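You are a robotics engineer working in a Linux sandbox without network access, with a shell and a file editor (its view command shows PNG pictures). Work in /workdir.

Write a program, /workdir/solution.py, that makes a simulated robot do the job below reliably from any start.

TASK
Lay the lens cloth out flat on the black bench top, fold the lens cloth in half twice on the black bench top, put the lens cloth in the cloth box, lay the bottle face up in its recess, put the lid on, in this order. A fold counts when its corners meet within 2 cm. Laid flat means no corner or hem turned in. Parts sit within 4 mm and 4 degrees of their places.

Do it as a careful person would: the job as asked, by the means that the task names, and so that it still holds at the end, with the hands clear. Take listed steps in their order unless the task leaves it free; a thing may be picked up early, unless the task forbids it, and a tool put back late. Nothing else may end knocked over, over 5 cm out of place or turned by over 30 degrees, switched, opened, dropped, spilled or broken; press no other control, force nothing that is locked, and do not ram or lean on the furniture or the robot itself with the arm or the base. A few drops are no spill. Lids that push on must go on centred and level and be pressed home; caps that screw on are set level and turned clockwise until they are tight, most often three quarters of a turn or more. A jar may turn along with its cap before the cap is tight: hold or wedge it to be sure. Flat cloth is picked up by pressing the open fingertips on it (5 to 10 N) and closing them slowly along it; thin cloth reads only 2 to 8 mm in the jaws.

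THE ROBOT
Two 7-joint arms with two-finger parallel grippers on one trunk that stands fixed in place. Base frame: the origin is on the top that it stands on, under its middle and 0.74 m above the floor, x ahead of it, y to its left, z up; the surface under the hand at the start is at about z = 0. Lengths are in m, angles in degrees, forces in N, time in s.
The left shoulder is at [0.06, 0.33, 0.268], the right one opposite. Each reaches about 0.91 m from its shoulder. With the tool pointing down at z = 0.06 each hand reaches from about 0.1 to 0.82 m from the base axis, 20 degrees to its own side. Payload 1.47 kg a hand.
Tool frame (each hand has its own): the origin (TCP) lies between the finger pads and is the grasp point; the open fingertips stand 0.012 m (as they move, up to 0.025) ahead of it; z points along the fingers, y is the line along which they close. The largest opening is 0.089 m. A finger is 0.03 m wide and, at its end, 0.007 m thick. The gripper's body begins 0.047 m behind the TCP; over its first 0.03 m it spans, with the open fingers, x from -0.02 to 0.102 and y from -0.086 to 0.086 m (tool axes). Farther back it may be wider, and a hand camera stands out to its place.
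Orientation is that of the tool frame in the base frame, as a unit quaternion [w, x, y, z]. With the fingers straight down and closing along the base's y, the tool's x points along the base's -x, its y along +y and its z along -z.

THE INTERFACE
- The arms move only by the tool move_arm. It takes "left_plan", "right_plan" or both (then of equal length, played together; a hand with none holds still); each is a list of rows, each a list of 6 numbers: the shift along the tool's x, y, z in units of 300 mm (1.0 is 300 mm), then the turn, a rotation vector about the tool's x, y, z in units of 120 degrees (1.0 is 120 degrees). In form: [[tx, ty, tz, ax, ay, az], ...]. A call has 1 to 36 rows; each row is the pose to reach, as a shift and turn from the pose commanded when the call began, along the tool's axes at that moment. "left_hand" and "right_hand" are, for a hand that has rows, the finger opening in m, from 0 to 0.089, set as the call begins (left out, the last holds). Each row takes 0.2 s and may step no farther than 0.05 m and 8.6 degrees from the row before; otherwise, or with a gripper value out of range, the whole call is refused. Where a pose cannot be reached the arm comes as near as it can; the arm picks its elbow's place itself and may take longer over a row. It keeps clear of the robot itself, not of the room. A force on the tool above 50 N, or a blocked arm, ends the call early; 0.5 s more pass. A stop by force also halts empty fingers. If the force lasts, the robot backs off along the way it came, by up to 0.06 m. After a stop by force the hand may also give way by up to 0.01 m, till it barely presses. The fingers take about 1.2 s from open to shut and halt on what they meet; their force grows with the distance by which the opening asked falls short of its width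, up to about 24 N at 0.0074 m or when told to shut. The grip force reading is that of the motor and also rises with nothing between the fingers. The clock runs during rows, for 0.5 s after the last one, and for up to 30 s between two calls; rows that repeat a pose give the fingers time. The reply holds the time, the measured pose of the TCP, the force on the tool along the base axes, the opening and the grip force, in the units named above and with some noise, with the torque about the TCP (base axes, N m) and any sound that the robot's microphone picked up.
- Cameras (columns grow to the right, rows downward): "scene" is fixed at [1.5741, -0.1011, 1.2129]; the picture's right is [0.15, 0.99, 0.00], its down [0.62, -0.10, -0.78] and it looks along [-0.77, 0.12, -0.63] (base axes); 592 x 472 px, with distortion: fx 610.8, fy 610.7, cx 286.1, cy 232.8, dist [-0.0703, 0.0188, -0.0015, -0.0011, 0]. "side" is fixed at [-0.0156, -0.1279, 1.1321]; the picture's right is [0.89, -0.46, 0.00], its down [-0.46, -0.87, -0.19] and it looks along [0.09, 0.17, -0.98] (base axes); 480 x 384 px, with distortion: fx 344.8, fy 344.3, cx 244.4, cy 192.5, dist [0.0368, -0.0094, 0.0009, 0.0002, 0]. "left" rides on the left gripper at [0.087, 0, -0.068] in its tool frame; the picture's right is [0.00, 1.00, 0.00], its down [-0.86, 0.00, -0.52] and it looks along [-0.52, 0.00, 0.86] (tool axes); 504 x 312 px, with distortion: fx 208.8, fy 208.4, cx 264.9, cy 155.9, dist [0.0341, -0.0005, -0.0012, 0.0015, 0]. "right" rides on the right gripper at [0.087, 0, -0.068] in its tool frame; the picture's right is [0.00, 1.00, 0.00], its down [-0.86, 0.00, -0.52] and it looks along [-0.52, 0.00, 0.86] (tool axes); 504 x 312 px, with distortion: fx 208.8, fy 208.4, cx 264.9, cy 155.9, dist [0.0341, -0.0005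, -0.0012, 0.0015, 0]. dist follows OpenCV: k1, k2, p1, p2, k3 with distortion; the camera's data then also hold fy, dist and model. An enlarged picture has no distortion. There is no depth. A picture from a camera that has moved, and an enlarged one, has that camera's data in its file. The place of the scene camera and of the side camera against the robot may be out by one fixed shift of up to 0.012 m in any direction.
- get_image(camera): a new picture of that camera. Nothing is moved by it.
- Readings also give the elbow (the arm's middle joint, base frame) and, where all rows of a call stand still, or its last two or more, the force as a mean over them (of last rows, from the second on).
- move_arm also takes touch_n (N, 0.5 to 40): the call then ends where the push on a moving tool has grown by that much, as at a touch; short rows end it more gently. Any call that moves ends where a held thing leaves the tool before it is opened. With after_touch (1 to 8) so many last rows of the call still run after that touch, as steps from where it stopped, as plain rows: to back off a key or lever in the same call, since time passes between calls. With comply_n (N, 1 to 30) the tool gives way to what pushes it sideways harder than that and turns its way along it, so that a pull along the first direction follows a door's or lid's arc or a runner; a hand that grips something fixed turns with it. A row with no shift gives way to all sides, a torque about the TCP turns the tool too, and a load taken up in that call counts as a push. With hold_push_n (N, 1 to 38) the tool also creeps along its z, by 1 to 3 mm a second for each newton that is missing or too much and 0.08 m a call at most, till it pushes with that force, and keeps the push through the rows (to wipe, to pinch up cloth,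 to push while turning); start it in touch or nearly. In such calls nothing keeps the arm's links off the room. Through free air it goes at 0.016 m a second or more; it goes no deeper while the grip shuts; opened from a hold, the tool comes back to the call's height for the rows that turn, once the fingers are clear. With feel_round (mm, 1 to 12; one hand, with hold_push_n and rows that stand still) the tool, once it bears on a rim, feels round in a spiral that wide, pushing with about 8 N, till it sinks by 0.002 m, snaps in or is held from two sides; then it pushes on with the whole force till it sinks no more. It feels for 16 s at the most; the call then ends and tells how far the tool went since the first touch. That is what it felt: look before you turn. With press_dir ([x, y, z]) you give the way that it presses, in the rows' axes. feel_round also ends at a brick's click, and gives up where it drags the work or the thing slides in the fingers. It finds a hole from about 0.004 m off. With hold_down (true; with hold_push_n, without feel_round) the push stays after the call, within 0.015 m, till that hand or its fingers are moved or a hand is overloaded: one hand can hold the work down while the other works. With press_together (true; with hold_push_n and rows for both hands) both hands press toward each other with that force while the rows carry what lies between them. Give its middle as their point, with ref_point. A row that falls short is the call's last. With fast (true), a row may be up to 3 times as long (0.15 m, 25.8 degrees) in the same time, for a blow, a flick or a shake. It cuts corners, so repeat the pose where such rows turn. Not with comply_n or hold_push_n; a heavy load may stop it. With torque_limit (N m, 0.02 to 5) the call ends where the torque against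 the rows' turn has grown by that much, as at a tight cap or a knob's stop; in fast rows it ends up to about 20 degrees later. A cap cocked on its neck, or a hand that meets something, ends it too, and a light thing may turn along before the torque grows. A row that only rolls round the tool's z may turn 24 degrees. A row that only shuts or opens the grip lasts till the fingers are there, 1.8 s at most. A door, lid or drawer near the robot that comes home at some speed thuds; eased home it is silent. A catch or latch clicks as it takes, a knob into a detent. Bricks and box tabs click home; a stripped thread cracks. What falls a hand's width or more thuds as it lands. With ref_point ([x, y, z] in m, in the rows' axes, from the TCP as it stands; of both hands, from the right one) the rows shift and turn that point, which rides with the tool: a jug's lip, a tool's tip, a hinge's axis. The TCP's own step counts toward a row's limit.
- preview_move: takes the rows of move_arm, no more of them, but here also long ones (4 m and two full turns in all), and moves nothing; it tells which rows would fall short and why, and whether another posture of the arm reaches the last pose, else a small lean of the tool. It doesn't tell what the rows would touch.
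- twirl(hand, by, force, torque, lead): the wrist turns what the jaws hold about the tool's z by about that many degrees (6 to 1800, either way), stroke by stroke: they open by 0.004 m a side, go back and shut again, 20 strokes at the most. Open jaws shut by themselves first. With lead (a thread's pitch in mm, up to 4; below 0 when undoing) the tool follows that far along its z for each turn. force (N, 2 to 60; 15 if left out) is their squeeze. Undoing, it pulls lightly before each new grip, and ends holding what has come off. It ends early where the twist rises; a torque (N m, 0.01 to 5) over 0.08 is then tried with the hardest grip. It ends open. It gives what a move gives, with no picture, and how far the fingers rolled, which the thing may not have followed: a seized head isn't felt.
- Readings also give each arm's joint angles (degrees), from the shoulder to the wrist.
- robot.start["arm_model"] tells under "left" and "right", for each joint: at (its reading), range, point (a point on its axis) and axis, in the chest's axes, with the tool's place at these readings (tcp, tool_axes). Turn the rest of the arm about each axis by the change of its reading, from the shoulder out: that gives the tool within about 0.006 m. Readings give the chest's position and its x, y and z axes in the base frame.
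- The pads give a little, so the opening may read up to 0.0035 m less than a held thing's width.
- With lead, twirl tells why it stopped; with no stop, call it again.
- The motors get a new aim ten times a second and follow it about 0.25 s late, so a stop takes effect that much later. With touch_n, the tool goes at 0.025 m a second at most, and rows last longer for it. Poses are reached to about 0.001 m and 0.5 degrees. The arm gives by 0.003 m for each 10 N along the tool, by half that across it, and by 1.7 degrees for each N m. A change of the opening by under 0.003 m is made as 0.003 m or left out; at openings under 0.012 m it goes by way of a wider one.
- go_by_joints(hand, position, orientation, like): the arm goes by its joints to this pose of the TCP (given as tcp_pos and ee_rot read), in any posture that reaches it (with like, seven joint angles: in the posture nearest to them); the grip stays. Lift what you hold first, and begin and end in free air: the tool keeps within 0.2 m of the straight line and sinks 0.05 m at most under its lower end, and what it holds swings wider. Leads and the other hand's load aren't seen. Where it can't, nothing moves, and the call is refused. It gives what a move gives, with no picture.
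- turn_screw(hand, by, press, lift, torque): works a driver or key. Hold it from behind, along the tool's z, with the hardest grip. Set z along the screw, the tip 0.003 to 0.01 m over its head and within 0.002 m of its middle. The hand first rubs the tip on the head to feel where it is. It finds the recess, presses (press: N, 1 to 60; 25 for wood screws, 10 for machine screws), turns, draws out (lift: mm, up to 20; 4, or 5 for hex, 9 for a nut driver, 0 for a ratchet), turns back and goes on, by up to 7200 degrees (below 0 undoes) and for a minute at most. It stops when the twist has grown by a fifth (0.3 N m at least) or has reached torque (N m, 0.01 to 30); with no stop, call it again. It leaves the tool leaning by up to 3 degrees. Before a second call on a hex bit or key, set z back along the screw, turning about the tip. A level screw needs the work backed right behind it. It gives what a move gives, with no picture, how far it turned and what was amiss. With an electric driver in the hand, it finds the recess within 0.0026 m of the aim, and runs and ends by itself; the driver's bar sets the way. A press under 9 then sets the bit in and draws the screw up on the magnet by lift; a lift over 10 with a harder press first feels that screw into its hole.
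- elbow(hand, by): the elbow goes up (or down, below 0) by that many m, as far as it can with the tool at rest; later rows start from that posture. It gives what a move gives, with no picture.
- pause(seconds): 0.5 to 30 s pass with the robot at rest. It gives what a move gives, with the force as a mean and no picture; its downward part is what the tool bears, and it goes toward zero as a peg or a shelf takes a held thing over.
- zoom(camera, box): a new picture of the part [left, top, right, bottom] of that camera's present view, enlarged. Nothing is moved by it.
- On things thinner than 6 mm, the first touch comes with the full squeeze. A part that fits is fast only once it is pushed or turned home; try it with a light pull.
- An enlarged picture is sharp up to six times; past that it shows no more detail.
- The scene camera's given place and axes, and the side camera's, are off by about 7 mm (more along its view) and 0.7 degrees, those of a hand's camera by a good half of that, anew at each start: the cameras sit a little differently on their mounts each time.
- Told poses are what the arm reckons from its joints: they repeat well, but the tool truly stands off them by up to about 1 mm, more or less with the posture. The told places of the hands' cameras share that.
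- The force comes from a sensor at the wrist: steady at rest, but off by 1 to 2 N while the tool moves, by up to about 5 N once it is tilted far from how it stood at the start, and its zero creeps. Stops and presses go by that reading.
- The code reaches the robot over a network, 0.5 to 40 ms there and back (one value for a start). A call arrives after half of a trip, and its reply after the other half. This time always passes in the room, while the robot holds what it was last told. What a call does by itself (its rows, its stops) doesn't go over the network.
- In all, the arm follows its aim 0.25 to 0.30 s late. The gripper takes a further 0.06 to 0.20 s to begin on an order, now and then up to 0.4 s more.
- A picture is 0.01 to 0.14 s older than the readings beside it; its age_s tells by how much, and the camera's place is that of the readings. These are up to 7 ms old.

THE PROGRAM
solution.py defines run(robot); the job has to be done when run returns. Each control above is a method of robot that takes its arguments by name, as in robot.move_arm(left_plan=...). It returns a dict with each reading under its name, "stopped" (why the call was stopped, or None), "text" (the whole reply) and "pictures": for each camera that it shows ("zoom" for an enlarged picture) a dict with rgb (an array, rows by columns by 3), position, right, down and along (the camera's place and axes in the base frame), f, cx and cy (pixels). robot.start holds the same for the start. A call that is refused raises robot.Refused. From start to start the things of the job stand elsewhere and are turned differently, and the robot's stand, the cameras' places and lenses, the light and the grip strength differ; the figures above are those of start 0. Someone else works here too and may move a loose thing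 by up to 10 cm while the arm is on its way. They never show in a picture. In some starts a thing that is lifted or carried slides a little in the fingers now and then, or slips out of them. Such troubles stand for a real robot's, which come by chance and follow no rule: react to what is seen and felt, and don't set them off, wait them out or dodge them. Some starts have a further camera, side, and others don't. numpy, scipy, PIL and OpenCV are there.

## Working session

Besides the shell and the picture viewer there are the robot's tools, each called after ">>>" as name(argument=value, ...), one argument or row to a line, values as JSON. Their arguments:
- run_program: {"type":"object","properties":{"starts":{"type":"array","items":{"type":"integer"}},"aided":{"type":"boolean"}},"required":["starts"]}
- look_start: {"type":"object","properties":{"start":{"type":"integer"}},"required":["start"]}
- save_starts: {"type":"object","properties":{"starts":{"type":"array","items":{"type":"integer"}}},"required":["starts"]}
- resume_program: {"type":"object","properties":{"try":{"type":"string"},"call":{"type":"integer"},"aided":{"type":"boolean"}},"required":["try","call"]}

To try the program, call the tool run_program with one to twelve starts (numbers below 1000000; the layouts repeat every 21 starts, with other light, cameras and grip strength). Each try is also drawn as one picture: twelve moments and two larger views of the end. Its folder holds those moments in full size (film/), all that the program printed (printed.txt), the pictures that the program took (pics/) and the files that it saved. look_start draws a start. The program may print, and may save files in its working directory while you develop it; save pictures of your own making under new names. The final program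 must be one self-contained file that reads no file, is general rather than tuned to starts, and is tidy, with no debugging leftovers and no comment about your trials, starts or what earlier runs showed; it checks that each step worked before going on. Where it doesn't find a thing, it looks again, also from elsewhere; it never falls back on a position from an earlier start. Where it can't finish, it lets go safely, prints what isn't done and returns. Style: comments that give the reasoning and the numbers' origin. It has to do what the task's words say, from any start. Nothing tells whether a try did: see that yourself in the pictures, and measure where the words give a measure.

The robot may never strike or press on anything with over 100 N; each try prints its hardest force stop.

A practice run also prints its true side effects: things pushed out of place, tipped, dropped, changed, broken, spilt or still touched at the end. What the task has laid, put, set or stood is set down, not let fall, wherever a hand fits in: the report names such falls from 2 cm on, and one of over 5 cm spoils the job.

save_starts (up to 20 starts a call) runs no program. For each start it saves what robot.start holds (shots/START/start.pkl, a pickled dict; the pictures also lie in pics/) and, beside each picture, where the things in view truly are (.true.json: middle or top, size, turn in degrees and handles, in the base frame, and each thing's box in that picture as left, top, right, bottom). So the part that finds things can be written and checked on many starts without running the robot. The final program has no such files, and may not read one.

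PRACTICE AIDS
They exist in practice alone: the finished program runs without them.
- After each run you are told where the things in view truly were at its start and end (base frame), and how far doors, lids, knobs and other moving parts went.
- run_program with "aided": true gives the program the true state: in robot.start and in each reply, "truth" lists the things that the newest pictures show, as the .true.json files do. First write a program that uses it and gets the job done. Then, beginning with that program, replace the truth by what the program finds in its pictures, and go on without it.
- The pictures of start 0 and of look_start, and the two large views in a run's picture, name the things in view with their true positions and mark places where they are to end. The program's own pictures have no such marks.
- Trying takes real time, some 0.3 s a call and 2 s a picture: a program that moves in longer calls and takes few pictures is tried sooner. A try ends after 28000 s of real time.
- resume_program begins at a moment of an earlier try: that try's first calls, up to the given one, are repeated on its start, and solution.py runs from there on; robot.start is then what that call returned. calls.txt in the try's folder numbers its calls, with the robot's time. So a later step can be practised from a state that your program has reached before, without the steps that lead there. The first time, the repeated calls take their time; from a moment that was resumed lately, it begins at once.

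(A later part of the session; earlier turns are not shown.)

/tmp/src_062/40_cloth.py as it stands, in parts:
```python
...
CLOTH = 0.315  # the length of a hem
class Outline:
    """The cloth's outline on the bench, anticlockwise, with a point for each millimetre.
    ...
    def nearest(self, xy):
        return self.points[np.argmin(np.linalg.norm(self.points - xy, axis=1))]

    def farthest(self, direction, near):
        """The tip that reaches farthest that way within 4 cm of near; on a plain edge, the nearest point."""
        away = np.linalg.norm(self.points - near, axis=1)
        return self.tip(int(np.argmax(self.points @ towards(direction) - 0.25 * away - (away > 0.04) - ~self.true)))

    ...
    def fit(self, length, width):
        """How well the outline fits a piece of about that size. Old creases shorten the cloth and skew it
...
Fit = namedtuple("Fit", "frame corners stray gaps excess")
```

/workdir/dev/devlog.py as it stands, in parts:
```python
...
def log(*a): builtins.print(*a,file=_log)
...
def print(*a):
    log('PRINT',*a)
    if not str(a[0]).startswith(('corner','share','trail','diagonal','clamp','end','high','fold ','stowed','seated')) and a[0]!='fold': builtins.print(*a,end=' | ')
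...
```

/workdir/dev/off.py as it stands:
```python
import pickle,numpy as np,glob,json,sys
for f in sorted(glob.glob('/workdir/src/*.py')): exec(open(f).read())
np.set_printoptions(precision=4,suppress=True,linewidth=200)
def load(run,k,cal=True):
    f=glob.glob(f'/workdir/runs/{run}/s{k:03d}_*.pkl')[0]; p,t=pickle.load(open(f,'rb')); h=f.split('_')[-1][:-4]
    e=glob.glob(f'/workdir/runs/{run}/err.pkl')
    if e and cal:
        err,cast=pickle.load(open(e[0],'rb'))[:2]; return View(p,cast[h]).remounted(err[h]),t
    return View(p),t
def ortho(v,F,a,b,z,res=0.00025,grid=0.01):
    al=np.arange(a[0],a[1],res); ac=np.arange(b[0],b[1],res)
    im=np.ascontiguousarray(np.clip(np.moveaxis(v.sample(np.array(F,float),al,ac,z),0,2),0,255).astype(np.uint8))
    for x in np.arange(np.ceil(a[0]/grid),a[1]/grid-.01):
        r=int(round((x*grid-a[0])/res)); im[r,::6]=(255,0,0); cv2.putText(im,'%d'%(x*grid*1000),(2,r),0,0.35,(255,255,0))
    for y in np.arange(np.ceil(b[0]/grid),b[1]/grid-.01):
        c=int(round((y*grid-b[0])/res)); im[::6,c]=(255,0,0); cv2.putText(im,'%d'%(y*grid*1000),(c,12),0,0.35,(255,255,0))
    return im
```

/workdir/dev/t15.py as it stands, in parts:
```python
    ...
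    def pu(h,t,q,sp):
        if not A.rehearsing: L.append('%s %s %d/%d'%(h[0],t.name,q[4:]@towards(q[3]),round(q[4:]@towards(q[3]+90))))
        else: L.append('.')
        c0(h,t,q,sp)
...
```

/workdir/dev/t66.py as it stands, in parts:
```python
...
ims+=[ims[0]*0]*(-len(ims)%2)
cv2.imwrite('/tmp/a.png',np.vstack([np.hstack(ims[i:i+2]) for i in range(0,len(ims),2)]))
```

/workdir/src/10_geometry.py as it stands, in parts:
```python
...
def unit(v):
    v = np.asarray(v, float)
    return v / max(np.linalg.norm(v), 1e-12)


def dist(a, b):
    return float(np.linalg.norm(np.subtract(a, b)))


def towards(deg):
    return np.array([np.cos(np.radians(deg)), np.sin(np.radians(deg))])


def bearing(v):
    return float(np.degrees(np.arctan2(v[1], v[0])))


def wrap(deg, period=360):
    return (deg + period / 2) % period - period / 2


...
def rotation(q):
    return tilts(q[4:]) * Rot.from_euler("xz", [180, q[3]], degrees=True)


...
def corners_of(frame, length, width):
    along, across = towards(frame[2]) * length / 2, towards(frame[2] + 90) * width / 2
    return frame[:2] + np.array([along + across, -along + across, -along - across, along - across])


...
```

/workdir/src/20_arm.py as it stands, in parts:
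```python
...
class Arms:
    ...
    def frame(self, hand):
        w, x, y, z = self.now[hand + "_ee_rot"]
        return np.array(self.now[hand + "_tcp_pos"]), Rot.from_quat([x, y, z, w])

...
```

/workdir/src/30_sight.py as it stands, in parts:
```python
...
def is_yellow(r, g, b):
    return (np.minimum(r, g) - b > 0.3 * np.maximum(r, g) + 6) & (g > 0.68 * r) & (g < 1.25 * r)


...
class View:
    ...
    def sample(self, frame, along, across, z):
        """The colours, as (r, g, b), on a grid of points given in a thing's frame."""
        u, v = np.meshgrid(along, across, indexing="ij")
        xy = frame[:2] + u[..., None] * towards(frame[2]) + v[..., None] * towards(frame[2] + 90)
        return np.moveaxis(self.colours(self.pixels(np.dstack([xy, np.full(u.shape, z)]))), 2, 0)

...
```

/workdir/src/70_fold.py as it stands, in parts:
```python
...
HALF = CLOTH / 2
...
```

```bash
cd /workdir; cat > dev/t70.py <<'E'
# collect first-fold pictures: corner crops + true per-corner miss
import re,glob,numpy as np,ast,pickle,os,sys
exec(open('dev/off.py').read())
out=[]
for d in sorted(glob.glob('runs/0[67][234567]_start*')):
    if not os.path.exists(d+'/log.txt') or not os.path.exists(d+'/err.pkl'): continue
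    L=open(d+'/log.txt').read(); run=d[5:]
    ns=sorted(int(re.search(r'/s(\d+)_',f).group(1)) for f in glob.glob(d+'/s*_right.pkl'))
    for k,m in enumerate(re.finditer(r'BEGIN first_fold (\d+)',L)):
        rest=L[m.end():]
        q=re.search(r'PRINT TRUE miss',rest)
        if not q: continue
        n=int(re.findall(r'\[#(\d+) ',rest[:q.start()])[-1])
        b=[x for x in ns if x<=n][-1]
        try:
            v,t=load(run,b); o=Outline(v); f=o.fit(CLOTH,HALF)
        except Exception as e: print(run,e); continue
        c=np.array(t['lens cloth']['own_corners'])
        ok=not(max(f.stray,*f.gaps,*f.excess)>0.0135 or f.excess.min()<-0.026)
        out.append((run,k,b,f,c,ok,v.rgb.shape,v.f))
pickle.dump([(a,k,b,tuple(f),c,ok) for a,k,b,f,c,ok,_,_ in out],open('tmp/ff.pkl','wb'))
for run,k,b,f,c,ok,sh,ff in out:
    fr=np.r_[f.frame[:2],wrap(f.frame[2],180)]
    far,near=corners_of(fr,CLOTH,HALF)[:2]
    s=''
    for nm,p in (('far',far),('near',near)):
        i=np.argsort(np.linalg.norm(c[:,:2]-p,axis=1))[:2]
        s+=' %s %2.0f/%2.0f'%(nm,dist(*c[i,:2])*1000,dist(*c[i])*1000)+' '+str([(int(j),*[int(x) for x in (np.r_[c[j,:2]-p,c[j,2]]*1000).round()]) for j in i])
    print(run,k,b,'ok' if ok else '--',s)
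print(sh,ff)
E
time python3 dev/t70.py
```

```text
062_start54 0 200 ok  far 21/22 [(3, -5, -6, 8), (0, -2, -27, 1)] near 11/11 [(2, 0, -1, 1), (1, 11, -3, 1)]
062_start55 0 307 ok  far  9/ 9 [(3, -5, -5, 9), (0, 2, -11, 9)] near  7/ 7 [(2, 0, -2, 1), (1, 6, -6, 1)]
062_start57 0 302 ok  far  7/ 7 [(3, -2, -4, 2), (0, 2, -10, 1)] near  6/ 6 [(2, -1, -1, 1), (1, 4, -5, 1)]
062_start58 0 354 ok  far  8/ 8 [(1, -4, -2, 2), (2, 2, -7, 1)] near  7/10 [(0, 2, -2, 8), (3, 3, -9, 1)]
062_start60 0 250 ok  far  8/ 8 [(0, 3, -4, 5), (3, -3, -10, 5)] near 10/13 [(1, 5, -4, 10), (2, -2, -11, 1)]
062_start60 1 660 ok  far 10/12 [(2, 3, -2, 10), (1, 1, -12, 4)] near  5/ 5 [(3, 6, -4, 3), (0, 5, -9, 4)]
062_start61 0 239 ok  far 18/21 [(1, -7, -9, 16), (2, 4, -23, 5)] near 11/11 [(0, -2, -3, 5), (3, 7, -10, 4)]
062_start62 0 362 ok  far  6/ 6 [(1, -3, -6, 9), (2, 3, -8, 8)] near  5/17 [(0, 1, -5, 17), (3, 6, -4, 1)]
062_start63 0 180 ok  far  5/ 9 [(1, -1, -5, 10), (2, 2, -9, 3)] near  8/ 9 [(0, -1, 1, 5), (3, 6, -3, 1)]
062_start64 0 238 ok  far  6/10 [(1, -1, -6, 9), (2, 4, -10, 1)] near  9/ 9 [(0, 1, -1, 2), (3, 6, -8, 1)]
062_start65 0 363 ok  far  1/ 2 [(2, 0, -2, 2), (3, 1, -3, 1)] near  8/15 [(0, -1, -6, 1), (1, 6, -2, 14)]
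063_start66 0 313 ok  far 25/25 [(0, -1, -1, 3), (3, -14, -22, 8)] near  9/ 9 [(2, -2, -9, 1), (1, 7, -7, 1)]
063_start67 0 457 ok  far 20/20 [(2, 5, -4, 1), (3, -1, -23, 5)] near 11/12 [(0, 5, -2, 5), (1, 14, -9, 3)]
063_start67 1 958 ok  far  7/ 7 [(3, -2, -6, 5), (0, 4, -9, 5)] near  4/ 4 [(2, 5, -2, 3), (1, 8, -5, 2)]
063_start68 0 511 ok  far  8/12 [(0, 0, -6, 8), (1, -7, -3, 17)] near  6/10 [(2, 0, 1, 11), (3, 4, -4, 3)]
063_start69 0 223 ok  far  9/ 9 [(2, 1, -6, 1), (1, -8, -5, 3)] near  7/ 7 [(0, -3, -1, 3), (3, 3, -4, 1)]
063_start70 0 185 ok  far  8/ 9 [(0, -1, -5, 14), (1, -7, -11, 10)] near  8/ 8 [(3, 4, -1, 3), (2, -3, -5, 1)]
063_start71 0 418 ok  far 16/16 [(2, 0, -3, 18), (3, -5, -18, 14)] near  8/ 8 [(1, 4, 1, 2), (0, -3, -3, 1)]
063_start72 0 208 ok  far  6/ 6 [(3, -2, -5, 2), (2, 4, -7, 1)] near  8/ 8 [(0, 3, 2, 2), (1, 3, -6, 1)]
063_start73 0 323 ok  far  5/ 5 [(3, -1, -5, 2), (2, 4, -7, 1)] near  9/ 9 [(0, 3, -2, 6), (1, 5, -11, 4)]
063_start73 1 788 ok  far  3/ 4 [(2, 3, -6, 14), (1, 0, -7, 12)] near 10/11 [(3, 10, -4, 5), (0, 3, -11, 10)]
063_start75 0 406 --  far 34/34 [(2, -9, 2, 1), (3, 0, -31, 1)] near 14/16 [(0, 6, -1, 11), (1, 3, -15, 4)]
063_start75 1 837 ok  far 16/16 [(1, -8, -3, 6), (0, 4, -13, 1)] near  7/13 [(2, 5, -8, 21), (3, 9, -14, 10)]
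063_start76 0 203 ok  far  5/ 9 [(1, 0, -3, 11), (2, 5, -2, 4)] near  3/15 [(3, 5, -5, 6), (0, 6, -8, 21)]
065_start79 0 346 ok  far  4/ 4 [(1, -3, -5, 9), (0, -2, -9, 8)] near  5/ 5 [(2, 0, -1, 9), (3, 1, -6, 7)]
065_start80 0 323 ok  far  8/ 8 [(3, -3, -6, 2), (2, 0, -13, 1)] near  6/ 6 [(0, -2, -1, 2), (1, 3, -4, 1)]
065_start81 0 730 ok  far 21/24 [(0, 3, -3, 1), (1, -15, -14, 13)] near 12/17 [(2, 6, -5, 25), (3, 7, -17, 13)]
065_start82 0 519 ok  far  8/ 8 [(3, -3, 2, 1), (2, 3, -3, 1)] near 25/27 [(0, 1, -1, 10), (1, 16, -21, 1)]
065_start84 0 318 ok  far  7/ 8 [(2, 2, -3, 3), (3, -5, -5, 1)] near  9/11 [(1, 5, -4, 11), (0, -3, -9, 6)]
065_start85 0 522 --  far 25/25 [(2, -4, 0, 1), (1, -26, -11, 1)] near  7/ 7 [(3, 4, 0, 1), (0, -2, -4, 1)]
065_start88 0 419 ok  far  4/ 4 [(3, -2, -6, 10), (0, 2, -6, 9)] near  5/ 7 [(2, 0, -1, 6), (1, 5, -3, 1)]
065_start89 0 612 ok  far 26/26 [(0, -1, -4, 7), (1, -15, -26, 5)] near 10/18 [(2, -2, -5, 1), (3, 8, -7, 16)]
066_start100 0 358 ok  far  7/ 7 [(1, -4, -3, 9), (0, -1, -9, 6)] near  8/ 8 [(2, -2, -2, 3), (3, 3, -8, 2)]
066_start101 0 213 ok  far 10/10 [(1, -4, -5, 6), (2, 2, -13, 5)] near  7/ 8 [(0, -2, -4, 10), (3, 3, -9, 7)]
066_start90 0 356 ok  far  9/ 9 [(3, 2, -2, 1), (0, 7, -9, 1)] near  6/ 6 [(2, 2, -1, 3), (1, 6, -6, 3)]
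066_start91 0 181 ok  far  5/ 6 [(0, 3, 0, 4), (1, 1, -5, 2)] near 10/10 [(2, -2, -5, 4), (3, 7, 0, 2)]
066_start92 0 187 ok  far  8/ 9 [(1, 2, -4, 7), (2, 4, -12, 4)] near  6/ 6 [(0, 1, 0, 2), (3, 4, -5, 1)]
066_start93 0 387 ok  far 27/28 [(1, 1, -8, 1), (2, 8, -34, 7)] near 25/25 [(0, 2, -1, 6), (3, 21, -17, 1)]
066_start93 1 621 --  far 23/23 [(3, -14, -18, 3), (2, 9, -21, 1)] near 25/28 [(1, 9, 1, 5), (0, -9, -17, 16)]
066_start95 0 663 ok  far  8/ 8 [(3, -3, 0, 2), (0, 4, -4, 1)] near  9/10 [(2, 3, 1, 6), (1, 6, -8, 4)]
066_start96 0 393 ok  far  4/ 4 [(0, 1, -4, 2), (3, -1, -7, 1)] near  7/ 7 [(1, 3, -1, 2), (2, -3, -5, 1)]
066_start98 0 239 --  far  9/12 [(1, 1, -7, 12), (0, 6, -14, 4)] near  2/17 [(2, 6, -4, 18), (3, 8, -3, 1)]
066_start99 0 299 ok  far  8/ 8 [(2, 4, -8, 7), (1, -4, -10, 6)] near  3/ 3 [(0, 0, -4, 2), (3, 2, -6, 1)]
067_start102 0 222 ok  far  9/10 [(1, -5, -3, 8), (2, 4, -6, 5)] near 12/13 [(0, -5, -1, 4), (3, 5, -8, 1)]
067_start103 0 504 ok  far  5/ 7 [(2, 4, 0, 10), (3, 2, -5, 5)] near  2/ 5 [(0, 4, -1, 1), (1, 6, 0, 6)]
067_start105 0 407 ok  far 10/10 [(1, -4, 0, 3), (0, 2, -8, 5)] near  7/ 8 [(2, -2, 1, 5), (3, 2, -5, 1)]
067_start106 0 385 ok  far  1/ 2 [(3, -2, -3, 3), (0, -1, -4, 5)] near  5/ 5 [(1, 1, -1, 2), (2, -4, -3, 1)]
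067_start107 0 190 ok  far 34/34 [(1, 1, -3, 6), (2, 4, -37, 1)] near 35/35 [(0, 5, 1, 5), (3, 4, -34, 1)]
067_start108 0 330 ok  far  5/ 5 [(0, 2, -4, 1), (3, -2, -7, 1)] near  9/ 9 [(1, 6, -5, 1), (2, -1, -10, 1)]
067_start109 0 369 ok  far 12/12 [(0, 2, -2, 5), (3, -4, -12, 1)] near  6/ 6 [(1, 2, 0, 2), (2, -2, -5, 1)]
067_start111 0 345 --  far 30/30 [(0, 12, -34, 1), (3, -18, -34, 1)] near 11/11 [(2, 1, -2, 1), (1, 12, -4, 1)]
067_start112 0 768 ok  far  8/14 [(3, 4, -19, 13), (0, 0, -26, 1)] near 13/13 [(1, 2, -7, 1), (2, 15, -4, 1)]
067_start113 0 238 ok  far 10/10 [(1, 0, -3, 2), (2, 7, -10, 1)] near  9/10 [(0, 1, 0, 5), (3, 9, -5, 3)]
073_start114 0 206 ok  far  9/ 9 [(3, 0, -1, 5), (2, 7, -6, 1)] near  6/ 6 [(0, -1, 0, 2), (1, 5, -1, 1)]
073_start115 0 735 ok  far 17/17 [(0, 4, -5, 1), (3, -11, -12, 3)] near  4/ 5 [(2, 1, -2, 2), (1, 5, -4, 1)]
073_start117 0 583 ok  far 30/30 [(2, 5, -7, 1), (3, -24, -14, 3)] near  6/ 6 [(0, 1, -1, 2), (1, 4, -6, 1)]
073_start118 0 207 ok  far  4/ 8 [(1, -1, -2, 8), (2, 3, -3, 1)] near  2/ 2 [(3, 4, -7, 12), (0, 6, -6, 13)]
073_start119 0 236 --  far 13/15 [(1, -6, -5, 2), (0, 6, -10, 10)] near 39/40 [(3, 19, 1, 1), (2, -4, -31, 7)]
073_start119 1 472 --  far 10/10 [(1, -5, -5, 3), (0, 4, -10, 5)] near  9/16 [(2, -1, -7, 14), (3, 8, -5, 1)]
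073_start119 2 718 ok  far  8/12 [(2, 1, -7, 10), (3, -7, -9, 1)] near 11/11 [(1, 5, -10, 9), (0, -2, -18, 8)]
073_start120 0 493 ok  far  8/ 9 [(1, -1, -2, 5), (0, 4, -8, 1)] near  8/12 [(2, 1, -3, 10), (3, 9, -5, 1)]
073_start121 0 443 ok  far  3/ 4 [(2, 3, -5, 4), (3, 0, -6, 1)] near  8/ 8 [(1, 5, -7, 1), (0, -2, -11, 1)]
073_start122 0 271 ok  far  7/ 7 [(3, 0, -4, 4), (2, 3, -10, 1)] near  3/ 4 [(0, -1, -3, 4), (1, 2, -3, 1)]
073_start123 0 199 ok  far  6/ 6 [(0, 4, -2, 2), (1, -1, -6, 1)] near 12/13 [(3, 5, -1, 5), (2, -2, -11, 1)]
073_start124 0 184 ok  far  4/ 5 [(2, 1, 0, 2), (1, -1, -4, 1)] near  6/ 6 [(3, 3, 0, 3), (0, -1, -4, 1)]
(313, 504, 3) 261.3
real	0m1.471s
user	0m1.538s
sys	0m0.103s
```

```bash
cd /workdir; cat > dev/t71.py <<'E'
exec(open('dev/off.py').read())
D=pickle.load(open('tmp/ff.pkl','rb'))
items=[]
for run,k,b,f,c,ok in D:
    if not ok: continue
    f=Fit(*f); v,t=load(run,b)
    fr=np.r_[f.frame[:2],wrap(f.frame[2],180)]
    for nm,p,sg in zip(('far','near'),corners_of(fr,CLOTH,HALF)[:2],(1,-1)):
        i=np.argsort(np.linalg.norm(c[:,:2]-p,axis=1))[:2]
        miss=dist(*c[i,:2])*1000
        g=np.moveaxis(v.sample(np.r_[p,fr[2]],sg*np.arange(-0.06,0.01,0.0005),np.arange(-0.06,0.01,0.0005),0.003),0,2)
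        y=is_yellow(*np.moveaxis(g,2,0)); md=np.median(g[y],axis=0); g[y]=np.array([190,170,60])+(g[y]-md)/md.mean()*160*4
        im=np.ascontiguousarray(np.clip(g,0,255).astype(np.uint8)[::-1,::-1,::-1])
        cv2.putText(im,'%s %s %d'%(run[9:],nm[0],miss),(40,132),0,0.4,(255,0,0))
        items.append((miss,im))
items.sort(key=lambda x:-x[0])
ims=[x[1] for x in items][:60]
cv2.imwrite('/tmp/a.png',np.vstack([np.hstack(ims[i:i+10]) for i in range(0,60,10)]))
E
python3 dev/t71.py
```

```text
(no output)
```

View /tmp/a.png

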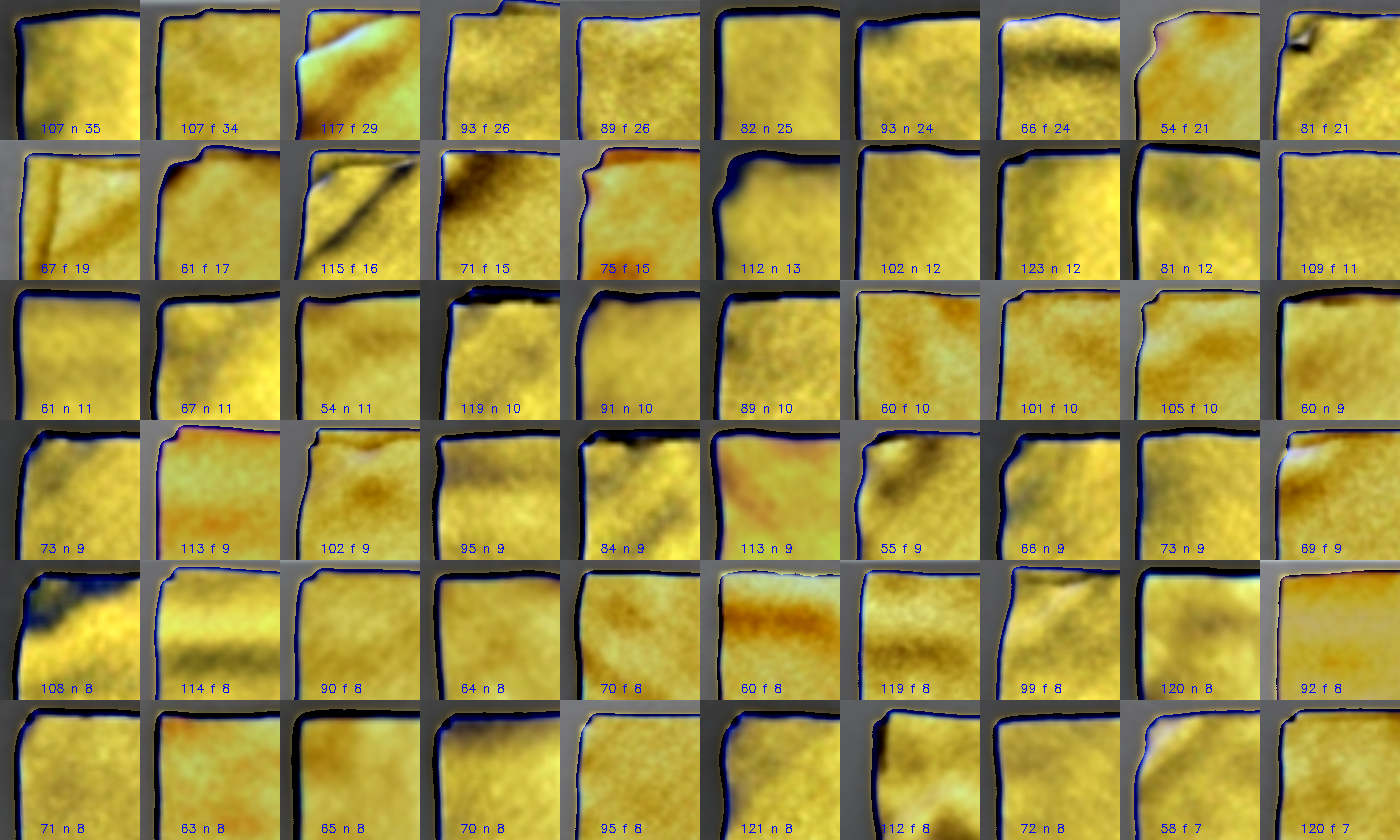

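```bash
cd /workdir; cat > dev/t72.py <<'E'
exec(open('dev/off.py').read())
D=pickle.load(open('tmp/ff.pkl','rb'))
def seam(v,p,inward,sig=1.5):
    best=(0,)
    for turn in range(-30,31,10):
        depths=np.arange(0.004,0.04,0.0005); along=np.arange(-0.009,0.0091,0.001)
        for off in (-0.008,0,0.008):
            fr=np.r_[p+off*towards(inward+90),inward+turn]
            r,g,b=v.sample(fr,depths,along,0.003)
            u,w=np.meshgrid(depths,along,indexing='ij')
            xy=fr[:2]+u[...,None]*towards(fr[2])+w[...,None]*towards(fr[2]+90)-p
            ins=np.minimum(xy@towards(inward+45),xy@towards(inward-45)).min(axis=1)
            prof=np.log(r+g+b+1).mean(axis=1)
            hp=np.abs(gaussian_filter1d(prof,sig*2,order=2))*(2*sig)**2
            ok=minimum_filter1d(ins,9)>0.006
            ok[-6:]=False
            if ok.any():
                i=np.argmax(hp*ok)
                best=max(best,(hp[i]*1000,depths[i]*1000,turn,off))
    return best
rows=[]
for run,k,b,f,c,ok in D:
    if not ok: continue
    f=Fit(*f); v,t=load(run,b)
    fr=np.r_[f.frame[:2],wrap(f.frame[2],180)]
    for nm,p,inw in zip(('far','near'),corners_of(fr,CLOTH,HALF)[:2],(-135,-45)):
        i=np.argsort(np.linalg.norm(c[:,:2]-p,axis=1))[:2]
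        p=f.corners[np.argmin(np.linalg.norm(f.corners-p,axis=1))]
        rows.append((seam(v,p,inw+fr[2]),run,nm,round(dist(*c[i,:2])*1000)))
for r in sorted(rows,reverse=True)[:25]: print(np.round(r[0],1),*r[1:])
E
python3 dev/t72.py
```

```text
[ 38.1  27.  -20.    0. ] 073_start117 far 30
[ 34.9  23.5 -20.    0. ] 065_start81 far 21
[29.4 19.5  0.   0. ] 062_start54 far 21
[ 27.6  24.  -20.    0. ] 073_start115 far 17
[18.8 23.  10.  -0. ] 066_start99 far 8
[18.2 28.5  0.  -0. ] 073_start119 near 11
[16.4 19.5  0.   0. ] 062_start58 far 8
[16.4 21.   0.   0. ] 062_start61 far 18
[15.1 23.  10.  -0. ] 067_start102 far 9
[15.1 19.5  0.   0. ] 062_start62 far 6
[ 14.3  35.5 -10.    0. ] 067_start108 near 9
[14.2 19.5  0.   0. ] 065_start84 near 9
[14.2 19.5  0.   0. ] 065_start88 far 4
[13.5 20.   0.   0. ] 063_start69 far 9
[13.4 19.5  0.   0. ] 062_start55 far 9
[12.7 23.  10.  -0. ] 063_start75 far 16
[12.1 19.5  0.   0. ] 063_start66 near 9
[11.5 29.   0.   0. ] 066_start93 far 27
[11.5 24.   0.   0. ] 067_start103 near 2
[11.1 19.5  0.   0. ] 062_start64 far 6
[11.1 19.5  0.   0. ] 063_start68 far 8
[10.8 32.5  0.  -0. ] 063_start67 far 7
[10.7 29.5  0.  -0. ] 062_start60 near 10
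[10.7 22.5 20.  -0. ] 067_start112 near 13
[10.6 34.   0.   0. ] 067_start109 near 6
```

```bash
cd /workdir; cat > dev/t73.py <<'E'
exec(open('dev/off.py').read())
from scipy.ndimage import gaussian_laplace
D=pickle.load(open('tmp/ff.pkl','rb'))
P=[]
for run,k,b,f,c,ok in D:
    if not ok: continue
    f=Fit(*f); v,t=load(run,b)
    fr=np.r_[f.frame[:2],wrap(f.frame[2],180)]
    for nm,p,inw in zip(('far','near'),corners_of(fr,CLOTH,HALF)[:2],(-135,-45)):
        i=np.argsort(np.linalg.norm(c[:,:2]-p,axis=1))[:2]
        p=f.corners[np.argmin(np.linalg.norm(f.corners-p,axis=1))]
        P.append((v,p,inw+fr[2],run[4:],nm,round(dist(*c[i,:2])*1000)))
for lo,hi,sig,pc in [(5,36,2,95),(5,36,2,90),(6,36,1.5,95),(6,30,2,90),(7,36,2,95),(7,40,2.5,95),(5,30,1.5,90),(6,30,1.5,93)]:
    rows=[]
    for v,p,inw,run,nm,m in P:
        g=np.arange(lo,hi)/1000
        s=np.log(v.sample(np.r_[p,inw-45],g,g,0.003).sum(axis=0))
        rows.append((np.percentile(np.abs(gaussian_laplace(s-s.mean(),sig,mode='nearest')),pc)*sig**2*1000,run[5:]+nm[0]+str(m)))
    print((lo,hi,sig,pc),' '.join('%.0f:%s'%r for r in sorted(rows,reverse=True)[:14]))
E
python3 dev/t73.py
```

```text
(5, 36, 2, 95) 93:99f8 90:115f17 90:102f9 89:54f21 81:119n11 70:75f16 65:62f6 59:81f21 57:117f30 49:73f3 48:73f5 48:61f18 43:84n9 42:112n13
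(5, 36, 2, 90) 71:99f8 66:54f21 60:102f9 59:119n11 55:115f17 45:117f30 40:75f16 36:62f6 35:81f21 33:73f3 32:61f18 30:60n10 28:88f4 28:84n9
(6, 36, 1.5, 95) 67:54f21 66:99f8 56:119n11 52:115f17 48:102f9 46:81f21 43:75f16 39:117f30 33:61f18 30:62f6 26:60n10 24:69f9 23:84n9 22:112n13
(6, 30, 2, 90) 71:54f21 71:99f8 60:119n11 50:115f17 49:102f9 45:81f21 45:117f30 44:75f16 33:61f18 32:62f6 28:69f9 26:60n10 24:66n9 24:84n9
(7, 36, 2, 95) 64:54f21 62:81f21 60:99f8 53:119n11 44:75f16 43:117f30 41:115f17 35:102f9 26:67f20 26:69f9 25:61f18 24:60n10 22:88f4 21:108n9
(7, 40, 2.5, 95) 62:54f21 58:99f8 56:119n11 48:81f21 45:75f16 44:117f30 42:115f17 35:102f9 31:67f20 30:69f9 28:88f4 27:108n9 26:66n9 26:55f9
(5, 30, 1.5, 90) 69:102f9 69:99f8 65:54f21 63:115f17 52:119n11 45:75f16 43:117f30 42:62f6 42:81f21 36:73f3 36:61f18 28:84n9 26:60n10 26:88f4
(6, 30, 1.5, 93) 69:54f21 67:99f8 62:119n11 57:115f17 51:102f9 48:81f21 48:75f16 40:117f30 36:61f18 32:62f6 26:112n13 25:60n10 25:69f9 24:84n9
```

```bash
cd /workdir; cat > dev/t73.py <<'E'
exec(open('dev/off.py').read())
from scipy.ndimage import gaussian_filter, minimum_filter
D=pickle.load(open('tmp/ff.pkl','rb'))
P=[]
for run,k,b,f,c,ok in D:
    if not ok: continue
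    f=Fit(*f); v,t=load(run,b)
    fr=np.r_[f.frame[:2],wrap(f.frame[2],180)]
    for nm,p,inw in zip(('far','near'),corners_of(fr,CLOTH,HALF)[:2],(-135,-45)):
        i=np.argsort(np.linalg.norm(c[:,:2]-p,axis=1))[:2]
        p=f.corners[np.argmin(np.linalg.norm(f.corners-p,axis=1))]
        P.append((v,p,inw+fr[2],run[4:],nm,round(dist(*c[i,:2])*1000)))
def seam(view,corner,inward,sig,box,deep):
    best=0
    for turn in range(-30,31,10):
        colours=view.sample(np.r_[corner,inward+turn],np.arange(0,deep,0.001),np.arange(-0.025,0.025,0.001),0.003)
        lines=gaussian_filter(np.log(colours.sum(axis=0)+1),sig,order=(2,0),truncate=6)
        inside=minimum_filter(is_yellow(*colours),box,mode='constant')
        best=max(best,np.abs(lines*inside).max())
    return best*sig[0]**2*1000
for sig,box,deep in [((1.5,4),(15,23),0.045),((1.5,4),(17,25),0.045),((1.5,5),(15,27),0.045),((1.5,3),(15,21),0.045),((1.5,4),(15,23),0.04),((1.2,4),(13,23),0.045),((1.5,4),(13,23),0.045)]:
    rows=[(seam(v,p,inw,sig,box,deep),run[5:]+nm[0]+str(m)) for v,p,inw,run,nm,m in P]
    print((sig,box,deep),' '.join('%.0f:%s'%r for r in sorted(rows,reverse=True)[:14]))
E
python3 dev/t73.py
```

```text
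((1.5, 4), (15, 23), 0.045) 42:81f21 38:117f30 26:84n9 24:119n11 23:112f8 21:67f20 18:69f9 17:67f7 17:60n10 17:115f17 16:88f4 13:108n9 12:99f8 11:75f16
((1.5, 4), (17, 25), 0.045) 39:81f21 38:117f30 21:67f20 17:67f7 17:84n9 17:119n11 16:115f17 15:112f8 14:88f4 13:108n9 12:60n10 12:69f9 11:99f8 11:55f9
((1.5, 5), (15, 27), 0.045) 36:117f30 35:81f21 20:67f20 16:67f7 15:119n11 14:115f17 14:84n9 13:88f4 13:112f8 12:108n9 12:69f9 11:99f8 11:55f9 10:62f6
((1.5, 3), (15, 21), 0.045) 54:81f21 40:117f30 32:84n9 28:119n11 25:112f8 23:69f9 23:67f20 21:115f17 20:60n10 19:67f7 17:88f4 15:75f16 14:99f8 14:108n9
((1.5, 4), (15, 23), 0.04) 42:81f21 38:117f30 26:84n9 24:119n11 23:112f8 21:67f20 18:69f9 17:67f7 17:60n10 17:115f17 14:88f4 13:108n9 11:75f16 11:55f9
((1.2, 4), (13, 23), 0.045) 36:81f21 30:117f30 21:115f17 21:84n9 20:112f8 18:119n11 16:67f20 15:69f9 15:60n10 13:67f7 12:76n3 11:88f4 10:89n10 10:106n5
((1.5, 4), (13, 23), 0.045) 48:81f21 38:117f30 28:84n9 27:112f8 27:115f17 25:60n10 24:119n11 22:76n3 21:67f20 20:69f9 18:58n7 18:89n10 17:67f7 17:65n8
```

```bash
cd /workdir; grep -n -A40 "BEGIN first_fold" runs/073_start119/log.txt | head -60 | cut -c1-200; cat > dev/t74.py <<'E'
import re,ast
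exec(open('dev/off.py').read())
D=pickle.load(open('tmp/ff.pkl','rb'))
R=[]
for run,k,b,f,c,ok in D:
    if run<'065': continue
    d='runs/'+run; L=open(d+'/log.txt').read()
    m=list(re.finditer(r'BEGIN first_fold (\d+)',L))[k]; n=int(m.group(1))
    ns=sorted(int(re.search(r'/s(\d+)_',x).group(1)) for x in glob.glob(d+'/s*_right.pkl'))
    for a in [x for x in ns if x<=n][::-1]:
        v,t=load(run,a); o=Outline(v)
        if o.share>0.9 and o.true.mean()>0.9: break
    c0=np.array(t['lens cloth']['own_corners']); fit=o.fit(CLOTH,CLOTH)
    rest=L[m.end():]; q=re.search(r"'hold_push_n': 8.*\n +left \[(.*?)\].*\n +right \[(.*?)\]",rest) or re.search(r"hold_push_n.*\n +right \[(.*?)\].*\n +left \[(.*?)\]",rest)
    hs=[np.array(q.group(i).split(),float) for i in (1,2)]
    hs=sorted([h[:2]+rotation(h).apply([0,0,0.026])[:2] for h in hs],key=lambda x:x[0])
    tips=sorted((o.farthest(bearing(cc-o.middle),cc).xy for cc in fit.corners),key=lambda x:x[0])
    fc=sorted(fit.corners,key=lambda x:x[0]); rc=sorted(corners_of(fit.frame,CLOTH,CLOTH),key=lambda x:x[0])
    idx=np.argsort(c0[:,0]); s=''
    for e,sl in enumerate((slice(0,2),slice(2,4))):
        ii=sorted(idx[sl],key=lambda i:c0[i,1]); u=unit(c0[ii[1],:2]-c0[ii[0],:2])
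        over=c[ii[1],1]-c[ii[0],1]   # top minus bottom
        ideal=hs[e]@u+over/2
        es=[(np.mean(x[sl],axis=0)@u-ideal)*1000 for x in (tips,fc,rc,c0[idx,:2])]+[(o.nearest(np.mean(tips[sl],axis=0))@u-ideal)*1000]
        s+=' | over %3.0f '%(over*1000)+' '.join('%3.0f'%x for x in es); R.append((e,*es))
    print(run,k,'rot %4.1f'%wrap(fit.frame[2],90),s)
R=np.array(R)
for e in (0,1): r=R[R[:,0]==e][:,1:]; print(np.median(r,0),np.median(np.abs(r-np.median(r,0)),0),r.std(0))
E
python3 dev/t74.py
```

```text
496:BEGIN first_fold 215
497-[#216 357s real 737] go_by_joints {}
498-     right [ 0.419 -0.45   0.26  -0.115 -0.344  0.   ] F [-0.2, -0.1, -0.5] w 0.0888 0.1 j [-16, -18, -2, 130, 0, 67, -17]
499-[#217 360s real 739] go_by_joints {}
500-     right [ 0.185 -0.007  0.12   1.948 -0.002  0.115] F [-0.1, -0.1, -0.4] w 0.0888 0.1 j [64, -13, 4, 150, 1, 43, 65]
501-[#218 363s real 741] go_by_joints {}
502-     left [ 0.463  0.003  0.12   1.49  -0.113 -0.116] F [0.4, 0.0, 0.1] w 0.0701 0.0 j [38, 16, 0, 114, 0, 48, 41]
503-[#219 364s real 742] move_arm {'left_plan': 3, 'right_plan': 3, 'left_hand': 0.04, 'right_hand': 0.04}
504-     left [0.463 0.002 0.04  2.062 0.227 0.119] F [0.3, 0.3, 0.1] w 0.0401 0.0 j [38, 25, 1, 116, 0, 37, 41]
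505-     right [ 0.186 -0.006  0.04   1.375 -0.112 -0.231] F [-0.2, -0.1, -0.3] w 0.0396 0.0 j [62, 0, 6, 154, 0, 25, 67]
506-[#220 366s real 744] move_arm {'left_plan': 1, 'right_plan': 1, 'touch_n': 4}
507-     left [ 0.464  0.002  0.026  1.948 -0.002  0.115] F [0.4, 0.1, 0.6] w 0.0401 0.2 j [38, 27, 1, 116, 0, 35, 41]
508-     right [ 0.185 -0.006  0.026  1.948 -0.113 -0.117] F [0.0, -0.1, -0.3] w 0.0396 0.1 j [62, 2, 6, 154, 0, 22, 67]
509-   !! ["stopped in row 1 (left hand): the force on the tool changed by as much as was asked; the commanded pose now lies on the row's line, as far along as the tool got"]
510-[#221 367s real 746] move_arm {'left_plan': 3, 'right_plan': 3, 'hold_push_n': 8, 'left_hand': 0.04, 'right_hand': 0.04}
511-     left [ 0.465  0.001  0.026  1.948 -0.233  0.225] F [-0.8, 0.0, 8.2] w 0.0403 0.9 j [38, 27, 0, 116, 0, 35, 41]
512-     right [ 0.186 -0.005  0.025  1.948 -0.113 -0.117] F [-1.7, -2.0, 9.2] w 0.0401 0.9 j [62, 3, 6, 154, 0, 22, 67]
513-[#222 368s real 749] move_arm {'left_plan': 1, 'right_plan': 1, 'hold_push_n': 8, 'left_hand': 0.03, 'right_hand': 0.03}
514-     left [ 0.466  0.002  0.027  2.062 -0.464  0.335] F [0.4, 1.3, 8.2] w 0.0288 2.0 j [38, 27, 0, 117, 0, 35, 41]
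515-     right [ 0.186 -0.005  0.026  1.948 -0.223 -0.348] F [-0.9, -0.6, 8.6] w 0.0283 1.6 j [62, 2, 6, 154, 0, 22, 67]
516-[#223 370s real 752] move_arm {'left_plan': 1, 'right_plan': 1, 'hold_push_n': 8, 'left_hand': 0.014, 'right_hand': 0.014}
517-     left [ 0.465  0.002  0.027  1.719 -0.234  0.34 ] F [0.4, 1.4, 8.3] w 0.0144 1.8 j [37, 27, 1, 117, 0, 35, 41]
518-     right [ 0.186 -0.004  0.026  1.833 -0.107 -0.46 ] F [-0.1, -0.1, 6.3] w 0.0137 0.0 j [62, 2, 6, 154, 0, 22, 67]
519-[#224 376s real 762] move_arm {'left_plan': 1, 'right_plan': 1, 'hold_push_n': 8, 'left_hand': 0.0, 'right_hand': 0.0}
520-     left [ 0.465  0.001  0.026  1.719 -0.465  0.451] F [1.3, -0.2, 6.9] w 0.0031 4.4 j [38, 27, 1, 117, 0, 35, 41]
521-     right [ 0.186 -0.004  0.026  1.833 -0.109 -0.346] F [-0.4, -0.2, 7.7] w 0.0041 3.0 j [62, 2, 6, 154, 0, 22, 67]
522-[#225 378s real 767] move_arm {'left_plan': 1, 'right_plan': 1, 'left_hand': 0.009, 'right_hand': 0.009}
523-     left [0.465 0.001 0.027 1.719 0.113 0.116] F [0.4, 0.3, 2.4] w 0.0096 0.1 j [38, 27, 1, 116, 0, 36, 41]
524-     right [ 0.186 -0.005  0.027  1.833  0.005 -0.344] F [0.1, -0.3, 0.6] w 0.0079 0.1 j [62, 2, 6, 154, 0, 22, 67]
525-[#226 384s real 785] move_arm {'left_plan': 1, 'right_plan': 1, 'left_hand': 0.0, 'right_hand': 0.0}
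526-     left [0.465 0.    0.027 1.719 0.113 0.116] F [0.2, 0.3, 2.2] w 0.0029 8.9 j [38, 27, 1, 116, 0, 36, 41]
527-     right [ 0.186 -0.004  0.026  1.833  0.005 -0.344] F [0.1, -0.4, -0.1] w 0.0024 17.0 j [62, 2, 6, 154, 0, 22, 67]
528-[#227 385s real 788] move_arm {'left_plan': 1, 'right_plan': 1}
529-     left [0.463 0.002 0.044 1.719 0.113 0.116] F [0.4, 0.4, 0.0] w 0.0024 8.8 j [38, 24, 1, 116, 0, 38, 41]
530-     right [ 0.185 -0.007  0.046  1.833 -0.12   0.342] F [0.0, -0.1, -0.7] w 0.0024 16.9 j [62, -1, 6, 154, 0, 27, 67]
531-[#228 387s real 796] move_arm {'left_plan': 8, 'right_plan': 8}
532-     left [ 0.462  0.002  0.198  1.719 -0.002  0.115] F [0.5, 0.1, -0.1] w 0.0024 7.6 j [37, 10, 1, 108, 0, 60, 41]
533-     right [ 0.185 -0.007  0.198  1.833 -0.118  0.227] F [0.2, -0.3, -0.7] w 0.0029 16.7 j [61, -22, 7, 143, 2, 58, 64]
534-[#229 389s real 803] move_arm {'left_plan': 9, 'right_plan': 9}
535-     left [ 0.483  0.1    0.188  0.    -0.     0.115] F [0.4, 0.1, 0.3] w 0.0024 7.6 j [30, 4, -2, 118, 0, 57, 28]
536-     right [ 0.205  0.101  0.188  0.     0.344 -0.344] F [0.0, -0.4, -0.7] w 0.0024 16.6 j [60, 0, 10, 124, 0, 55, 70]
--
1065:BEGIN first_fold 451
1066-[#452 764s real 1551] go_by_joints {}
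1067-     right [ 0.421 -0.45   0.26   0.344  0.229  0.115] F [-0.6, -0.7, -1.2] w 0.0888 0.0 j [-15, -18, -2, 130, 0, 68, -17]
1068-[#453 766s real 1556] go_by_joints {}
1069-     right [ 0.178  0.008  0.119 -7.91   0.016  0.229] F [-0.3, -0.4, -1.2] w 0.0888 0.0 j [61, -11, 9, 148, 2, 43, 76]
1070-[#454 768s real 1559] go_by_joints {}
1071-     left [ 0.452 -0.031  0.119 -7.681 -0.023 -0.343] F [0.2, -0.5, 0.2] w 0.0696 0.1 j [41, 19, 0, 110, 0, 50, 35]
1072-[#455 770s real 1561] move_arm {'left_plan': 3, 'right_plan': 3, 'left_hand': 0.04, 'right_hand': 0.04}
1073-     left [ 0.453 -0.031  0.041 -8.024 -0.09   0.351] F [0.0, -0.3, 0.6] w 0.0396 0.0 j [41, 27, 1, 113, 0, 38, 34]
1074-     right [ 0.177  0.008  0.04  -7.91  -0.024 -0.343] F [-0.3, -0.6, -1.3] w 0.0403 0.1 j [59, 1, 11, 152, 0, 25, 79]
1075-[#456 771s real 1566] move_arm {'left_plan': 1, 'right_plan': 1, 'touch_n': 4}
1076-     left [ 0.452 -0.03   0.026 -8.024 -0.098  0.237] F [0.5, -0.3, 1.6] w 0.0396 0.2 j [41, 28, 1, 114, 0, 36, 35]
1077-     right [ 0.179  0.008  0.026 -8.024 -0.221  0.13 ] F [-0.5, -0.4, -0.9] w 0.0403 0.0 j [59, 4, 10, 152, -2, 23, 80]
1078-   !! ["stopped in row 1 (left hand): the force on the tool changed by as much as was asked; the commanded pose now lies on the row's line, as far along as the tool got"]
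1079-[#457 773s real 1573] move_arm {'left_plan': 3, 'right_plan': 3, 'hold_push_n': 8, 'left_hand': 0.04, 'right_hand': 0.04}
1080-     left [ 0.453 -0.031  0.026 -8.147 -0.327  0.253] F [-1.3, 1.1, 7.5] w 0.0401 1.3 j [41, 29, 1, 114, 0, 36, 35]
1081-     right [ 0.179  0.01   0.025 -7.91  -0.244 -0.213] F [-0.8, -1.2, 8.3] w 0.0396 0.4 j [59, 4, 10, 152, -2, 23, 80]
1082-[#458 774s real 1577] move_arm {'left_plan': 1, 'right_plan': 1, 'hold_push_n': 8, 'left_hand': 0.03, 'right_hand': 0.03}
065_start79 0 rot -3.5  | over   5  -6  -5  -6  -7  -6 | over   4  -5  -6  -5  -6  -5
065_start80 0 rot -1.1  | over   3  -5  -4  -6  -6  -4 | over   7  -8  -8  -6  -9  -9
065_start81 0 rot -0.1  | over  12  -4  -8  -9  -3  -4 | over -11   2   3   4  -3   2
065_start82 0 rot -2.0  | over  20 -10 -10 -12  -9 -10 | over   5  -8  -7  -4  -4  -8
065_start84 0 rot  0.0  | over   5  -7 -10  -7  -9  -8 | over   2  -1  -0  -3  -1  -0
065_start85 0 rot  6.1  | over   4  -9  -9  -7  -7 -10 | over  11  -2  -5  -7  -0  -2
065_start88 0 rot -0.2  | over   2  -5  -4  -5  -3  -5 | over   0  -5  -5  -3  -5  -5
065_start89 0 rot -0.1  | over  -2  -5  -5  -3  -8  -6 | over  22  -9 -11 -13 -13  -9
066_start100 0 rot -3.0  | over   6  -3  -3  -6  -4  -2 | over   6  -7  -8  -5  -9  -7
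066_start101 0 rot  0.5  | over   5  -2  -3  -6  -4  -2 | over   8  -6  -9  -6  -6  -6
066_start90 0 rot -1.5  | over   5  -7  -4  -6  -5  -6 | over   7  -7  -7  -5  -7  -7
066_start91 0 rot  4.3  | over   5  -9 -10  -8  -6  -9 | over   5  -4  -4  -5  -3  -4
066_start92 0 rot -1.1  | over   5  -5  -5  -6  -4  -6 | over   8  -7  -7  -6  -8  -7
066_start93 0 rot -2.9  | over  16  -3  -9 -10  -3  -3 | over  26 -16 -16 -15 -17 -16
066_start93 1 rot -1.1  | over -18   5   7   5   4   5 | over   3  -8  -5  -4 -10  -8
066_start95 0 rot -0.2  | over   9  -9  -9  -8  -8  -9 | over   4  -4  -2  -4  -2  -4
066_start96 0 rot  2.5  | over   4 -10  -9  -6  -8 -10 | over   3  -3  -1  -4  -1  -3
066_start98 0 rot  2.9  | over  -1  -1  -1  -3  -2   0 | over   7  -8  -7  -6 -10  -9
066_start99 0 rot -3.8  | over   2  -3  -3  -4  -5  -3 | over  -2  -6  -3  -1  -9  -5
067_start102 0 rot 13.6  | over   7  -3  -2  -5  -3  -3 | over   3 -10  -8  -4 -10 -11
067_start103 0 rot -3.0  | over   1  -4  -2  -4  -3  -4 | over   5  -5  -6  -5  -4  -5
067_start105 0 rot -0.7  | over   6  -5  -5  -6  -4  -5 | over   8  -8  -8  -6  -7  -8
067_start106 0 rot -1.0  | over   2  -6  -6  -5  -7  -7 | over  -1  -2   0  -1  -3  -2
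067_start107 0 rot -2.5  | over  35 -21 -21 -22 -18 -21 | over  34 -19 -20 -19 -21 -20
067_start108 0 rot  7.2  | over   5 -10  -8  -7 -12 -10 | over   3  -2  -1  -3  -4  -2
067_start109 0 rot -6.0  | over   5  -8  -7  -6  -7  -8 | over  10  -3  -6  -7  -6  -3
067_start111 0 rot -2.8  | over   2  -5  -5  -5  -7  -6 | over   0  -5  -2  -1  -7  -5
067_start112 0 rot -0.2  | over   3  -6  -5  -6  -9  -6 | over   7  -5  -5  -5  -9  -5
067_start113 0 rot -3.5  | over   5  -3  -4  -5  -4  -3 | over   7  -8  -7  -5  -9  -8
073_start114 0 rot -4.9  | over   1  -0   1  -1   1  -1 | over   5  -2  -1   1  -1  -2
073_start115 0 rot -2.0  | over   2  -2   0  -1  -0  -2 | over  -7   5   8   9   6   4
073_start117 0 rot -2.6  | over   5  -2  -2  -3  -3  -3 | over  -7   4   6   6   2   4
073_start118 0 rot  0.3  | over   1  -1   1   1  -2  -2 | over   1   0   0   0  -0   1
073_start119 0 rot  4.5  | over -32   3   4   3   1   3 | over   5  -1  -1  -0  -3  -2
073_start119 1 rot -7.0  | over  -2  -1  -2  -4  -4  -1 | over   5  -2  -2  -0  -5  -3
073_start119 2 rot  0.6  | over   8  -7  -6  -3  -9  -7 | over   2   1   1  -1  -1   1
073_start120 0 rot -0.8  | over   2  -1   1  -1  -1  -1 | over   6  -2  -1   1  -1  -2
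073_start121 0 rot -0.2  | over   4  -3  -1  -0  -5  -3 | over   1   0   2   1  -2   0
073_start122 0 rot -3.0  | over   0   2   4   3   1   2 | over   6  -1  -0   0  -2  -1
073_start123 0 rot  3.3  | over  10  -7  -7  -5  -4  -7 | over   4  -0  -0  -2   1  -1
073_start124 0 rot -3.9  | over   4  -3  -5  -3  -3  -3 | over   4  -1  -2  -4  -1  -1
[-4.7676 -4.8479 -5.3796 -4.3862 -4.3152] [1.9062 2.8703 1.7193 2.1183 2.2755] [4.3103 4.7116 4.3151 3.8709 4.399 ]
[-3.7687 -3.5992 -3.9972 -4.1553 -3.9926] [3.172  3.1722 2.0542 3.2792 2.9687] [4.6951 5.1343 4.8693 5.029  4.7108]
```

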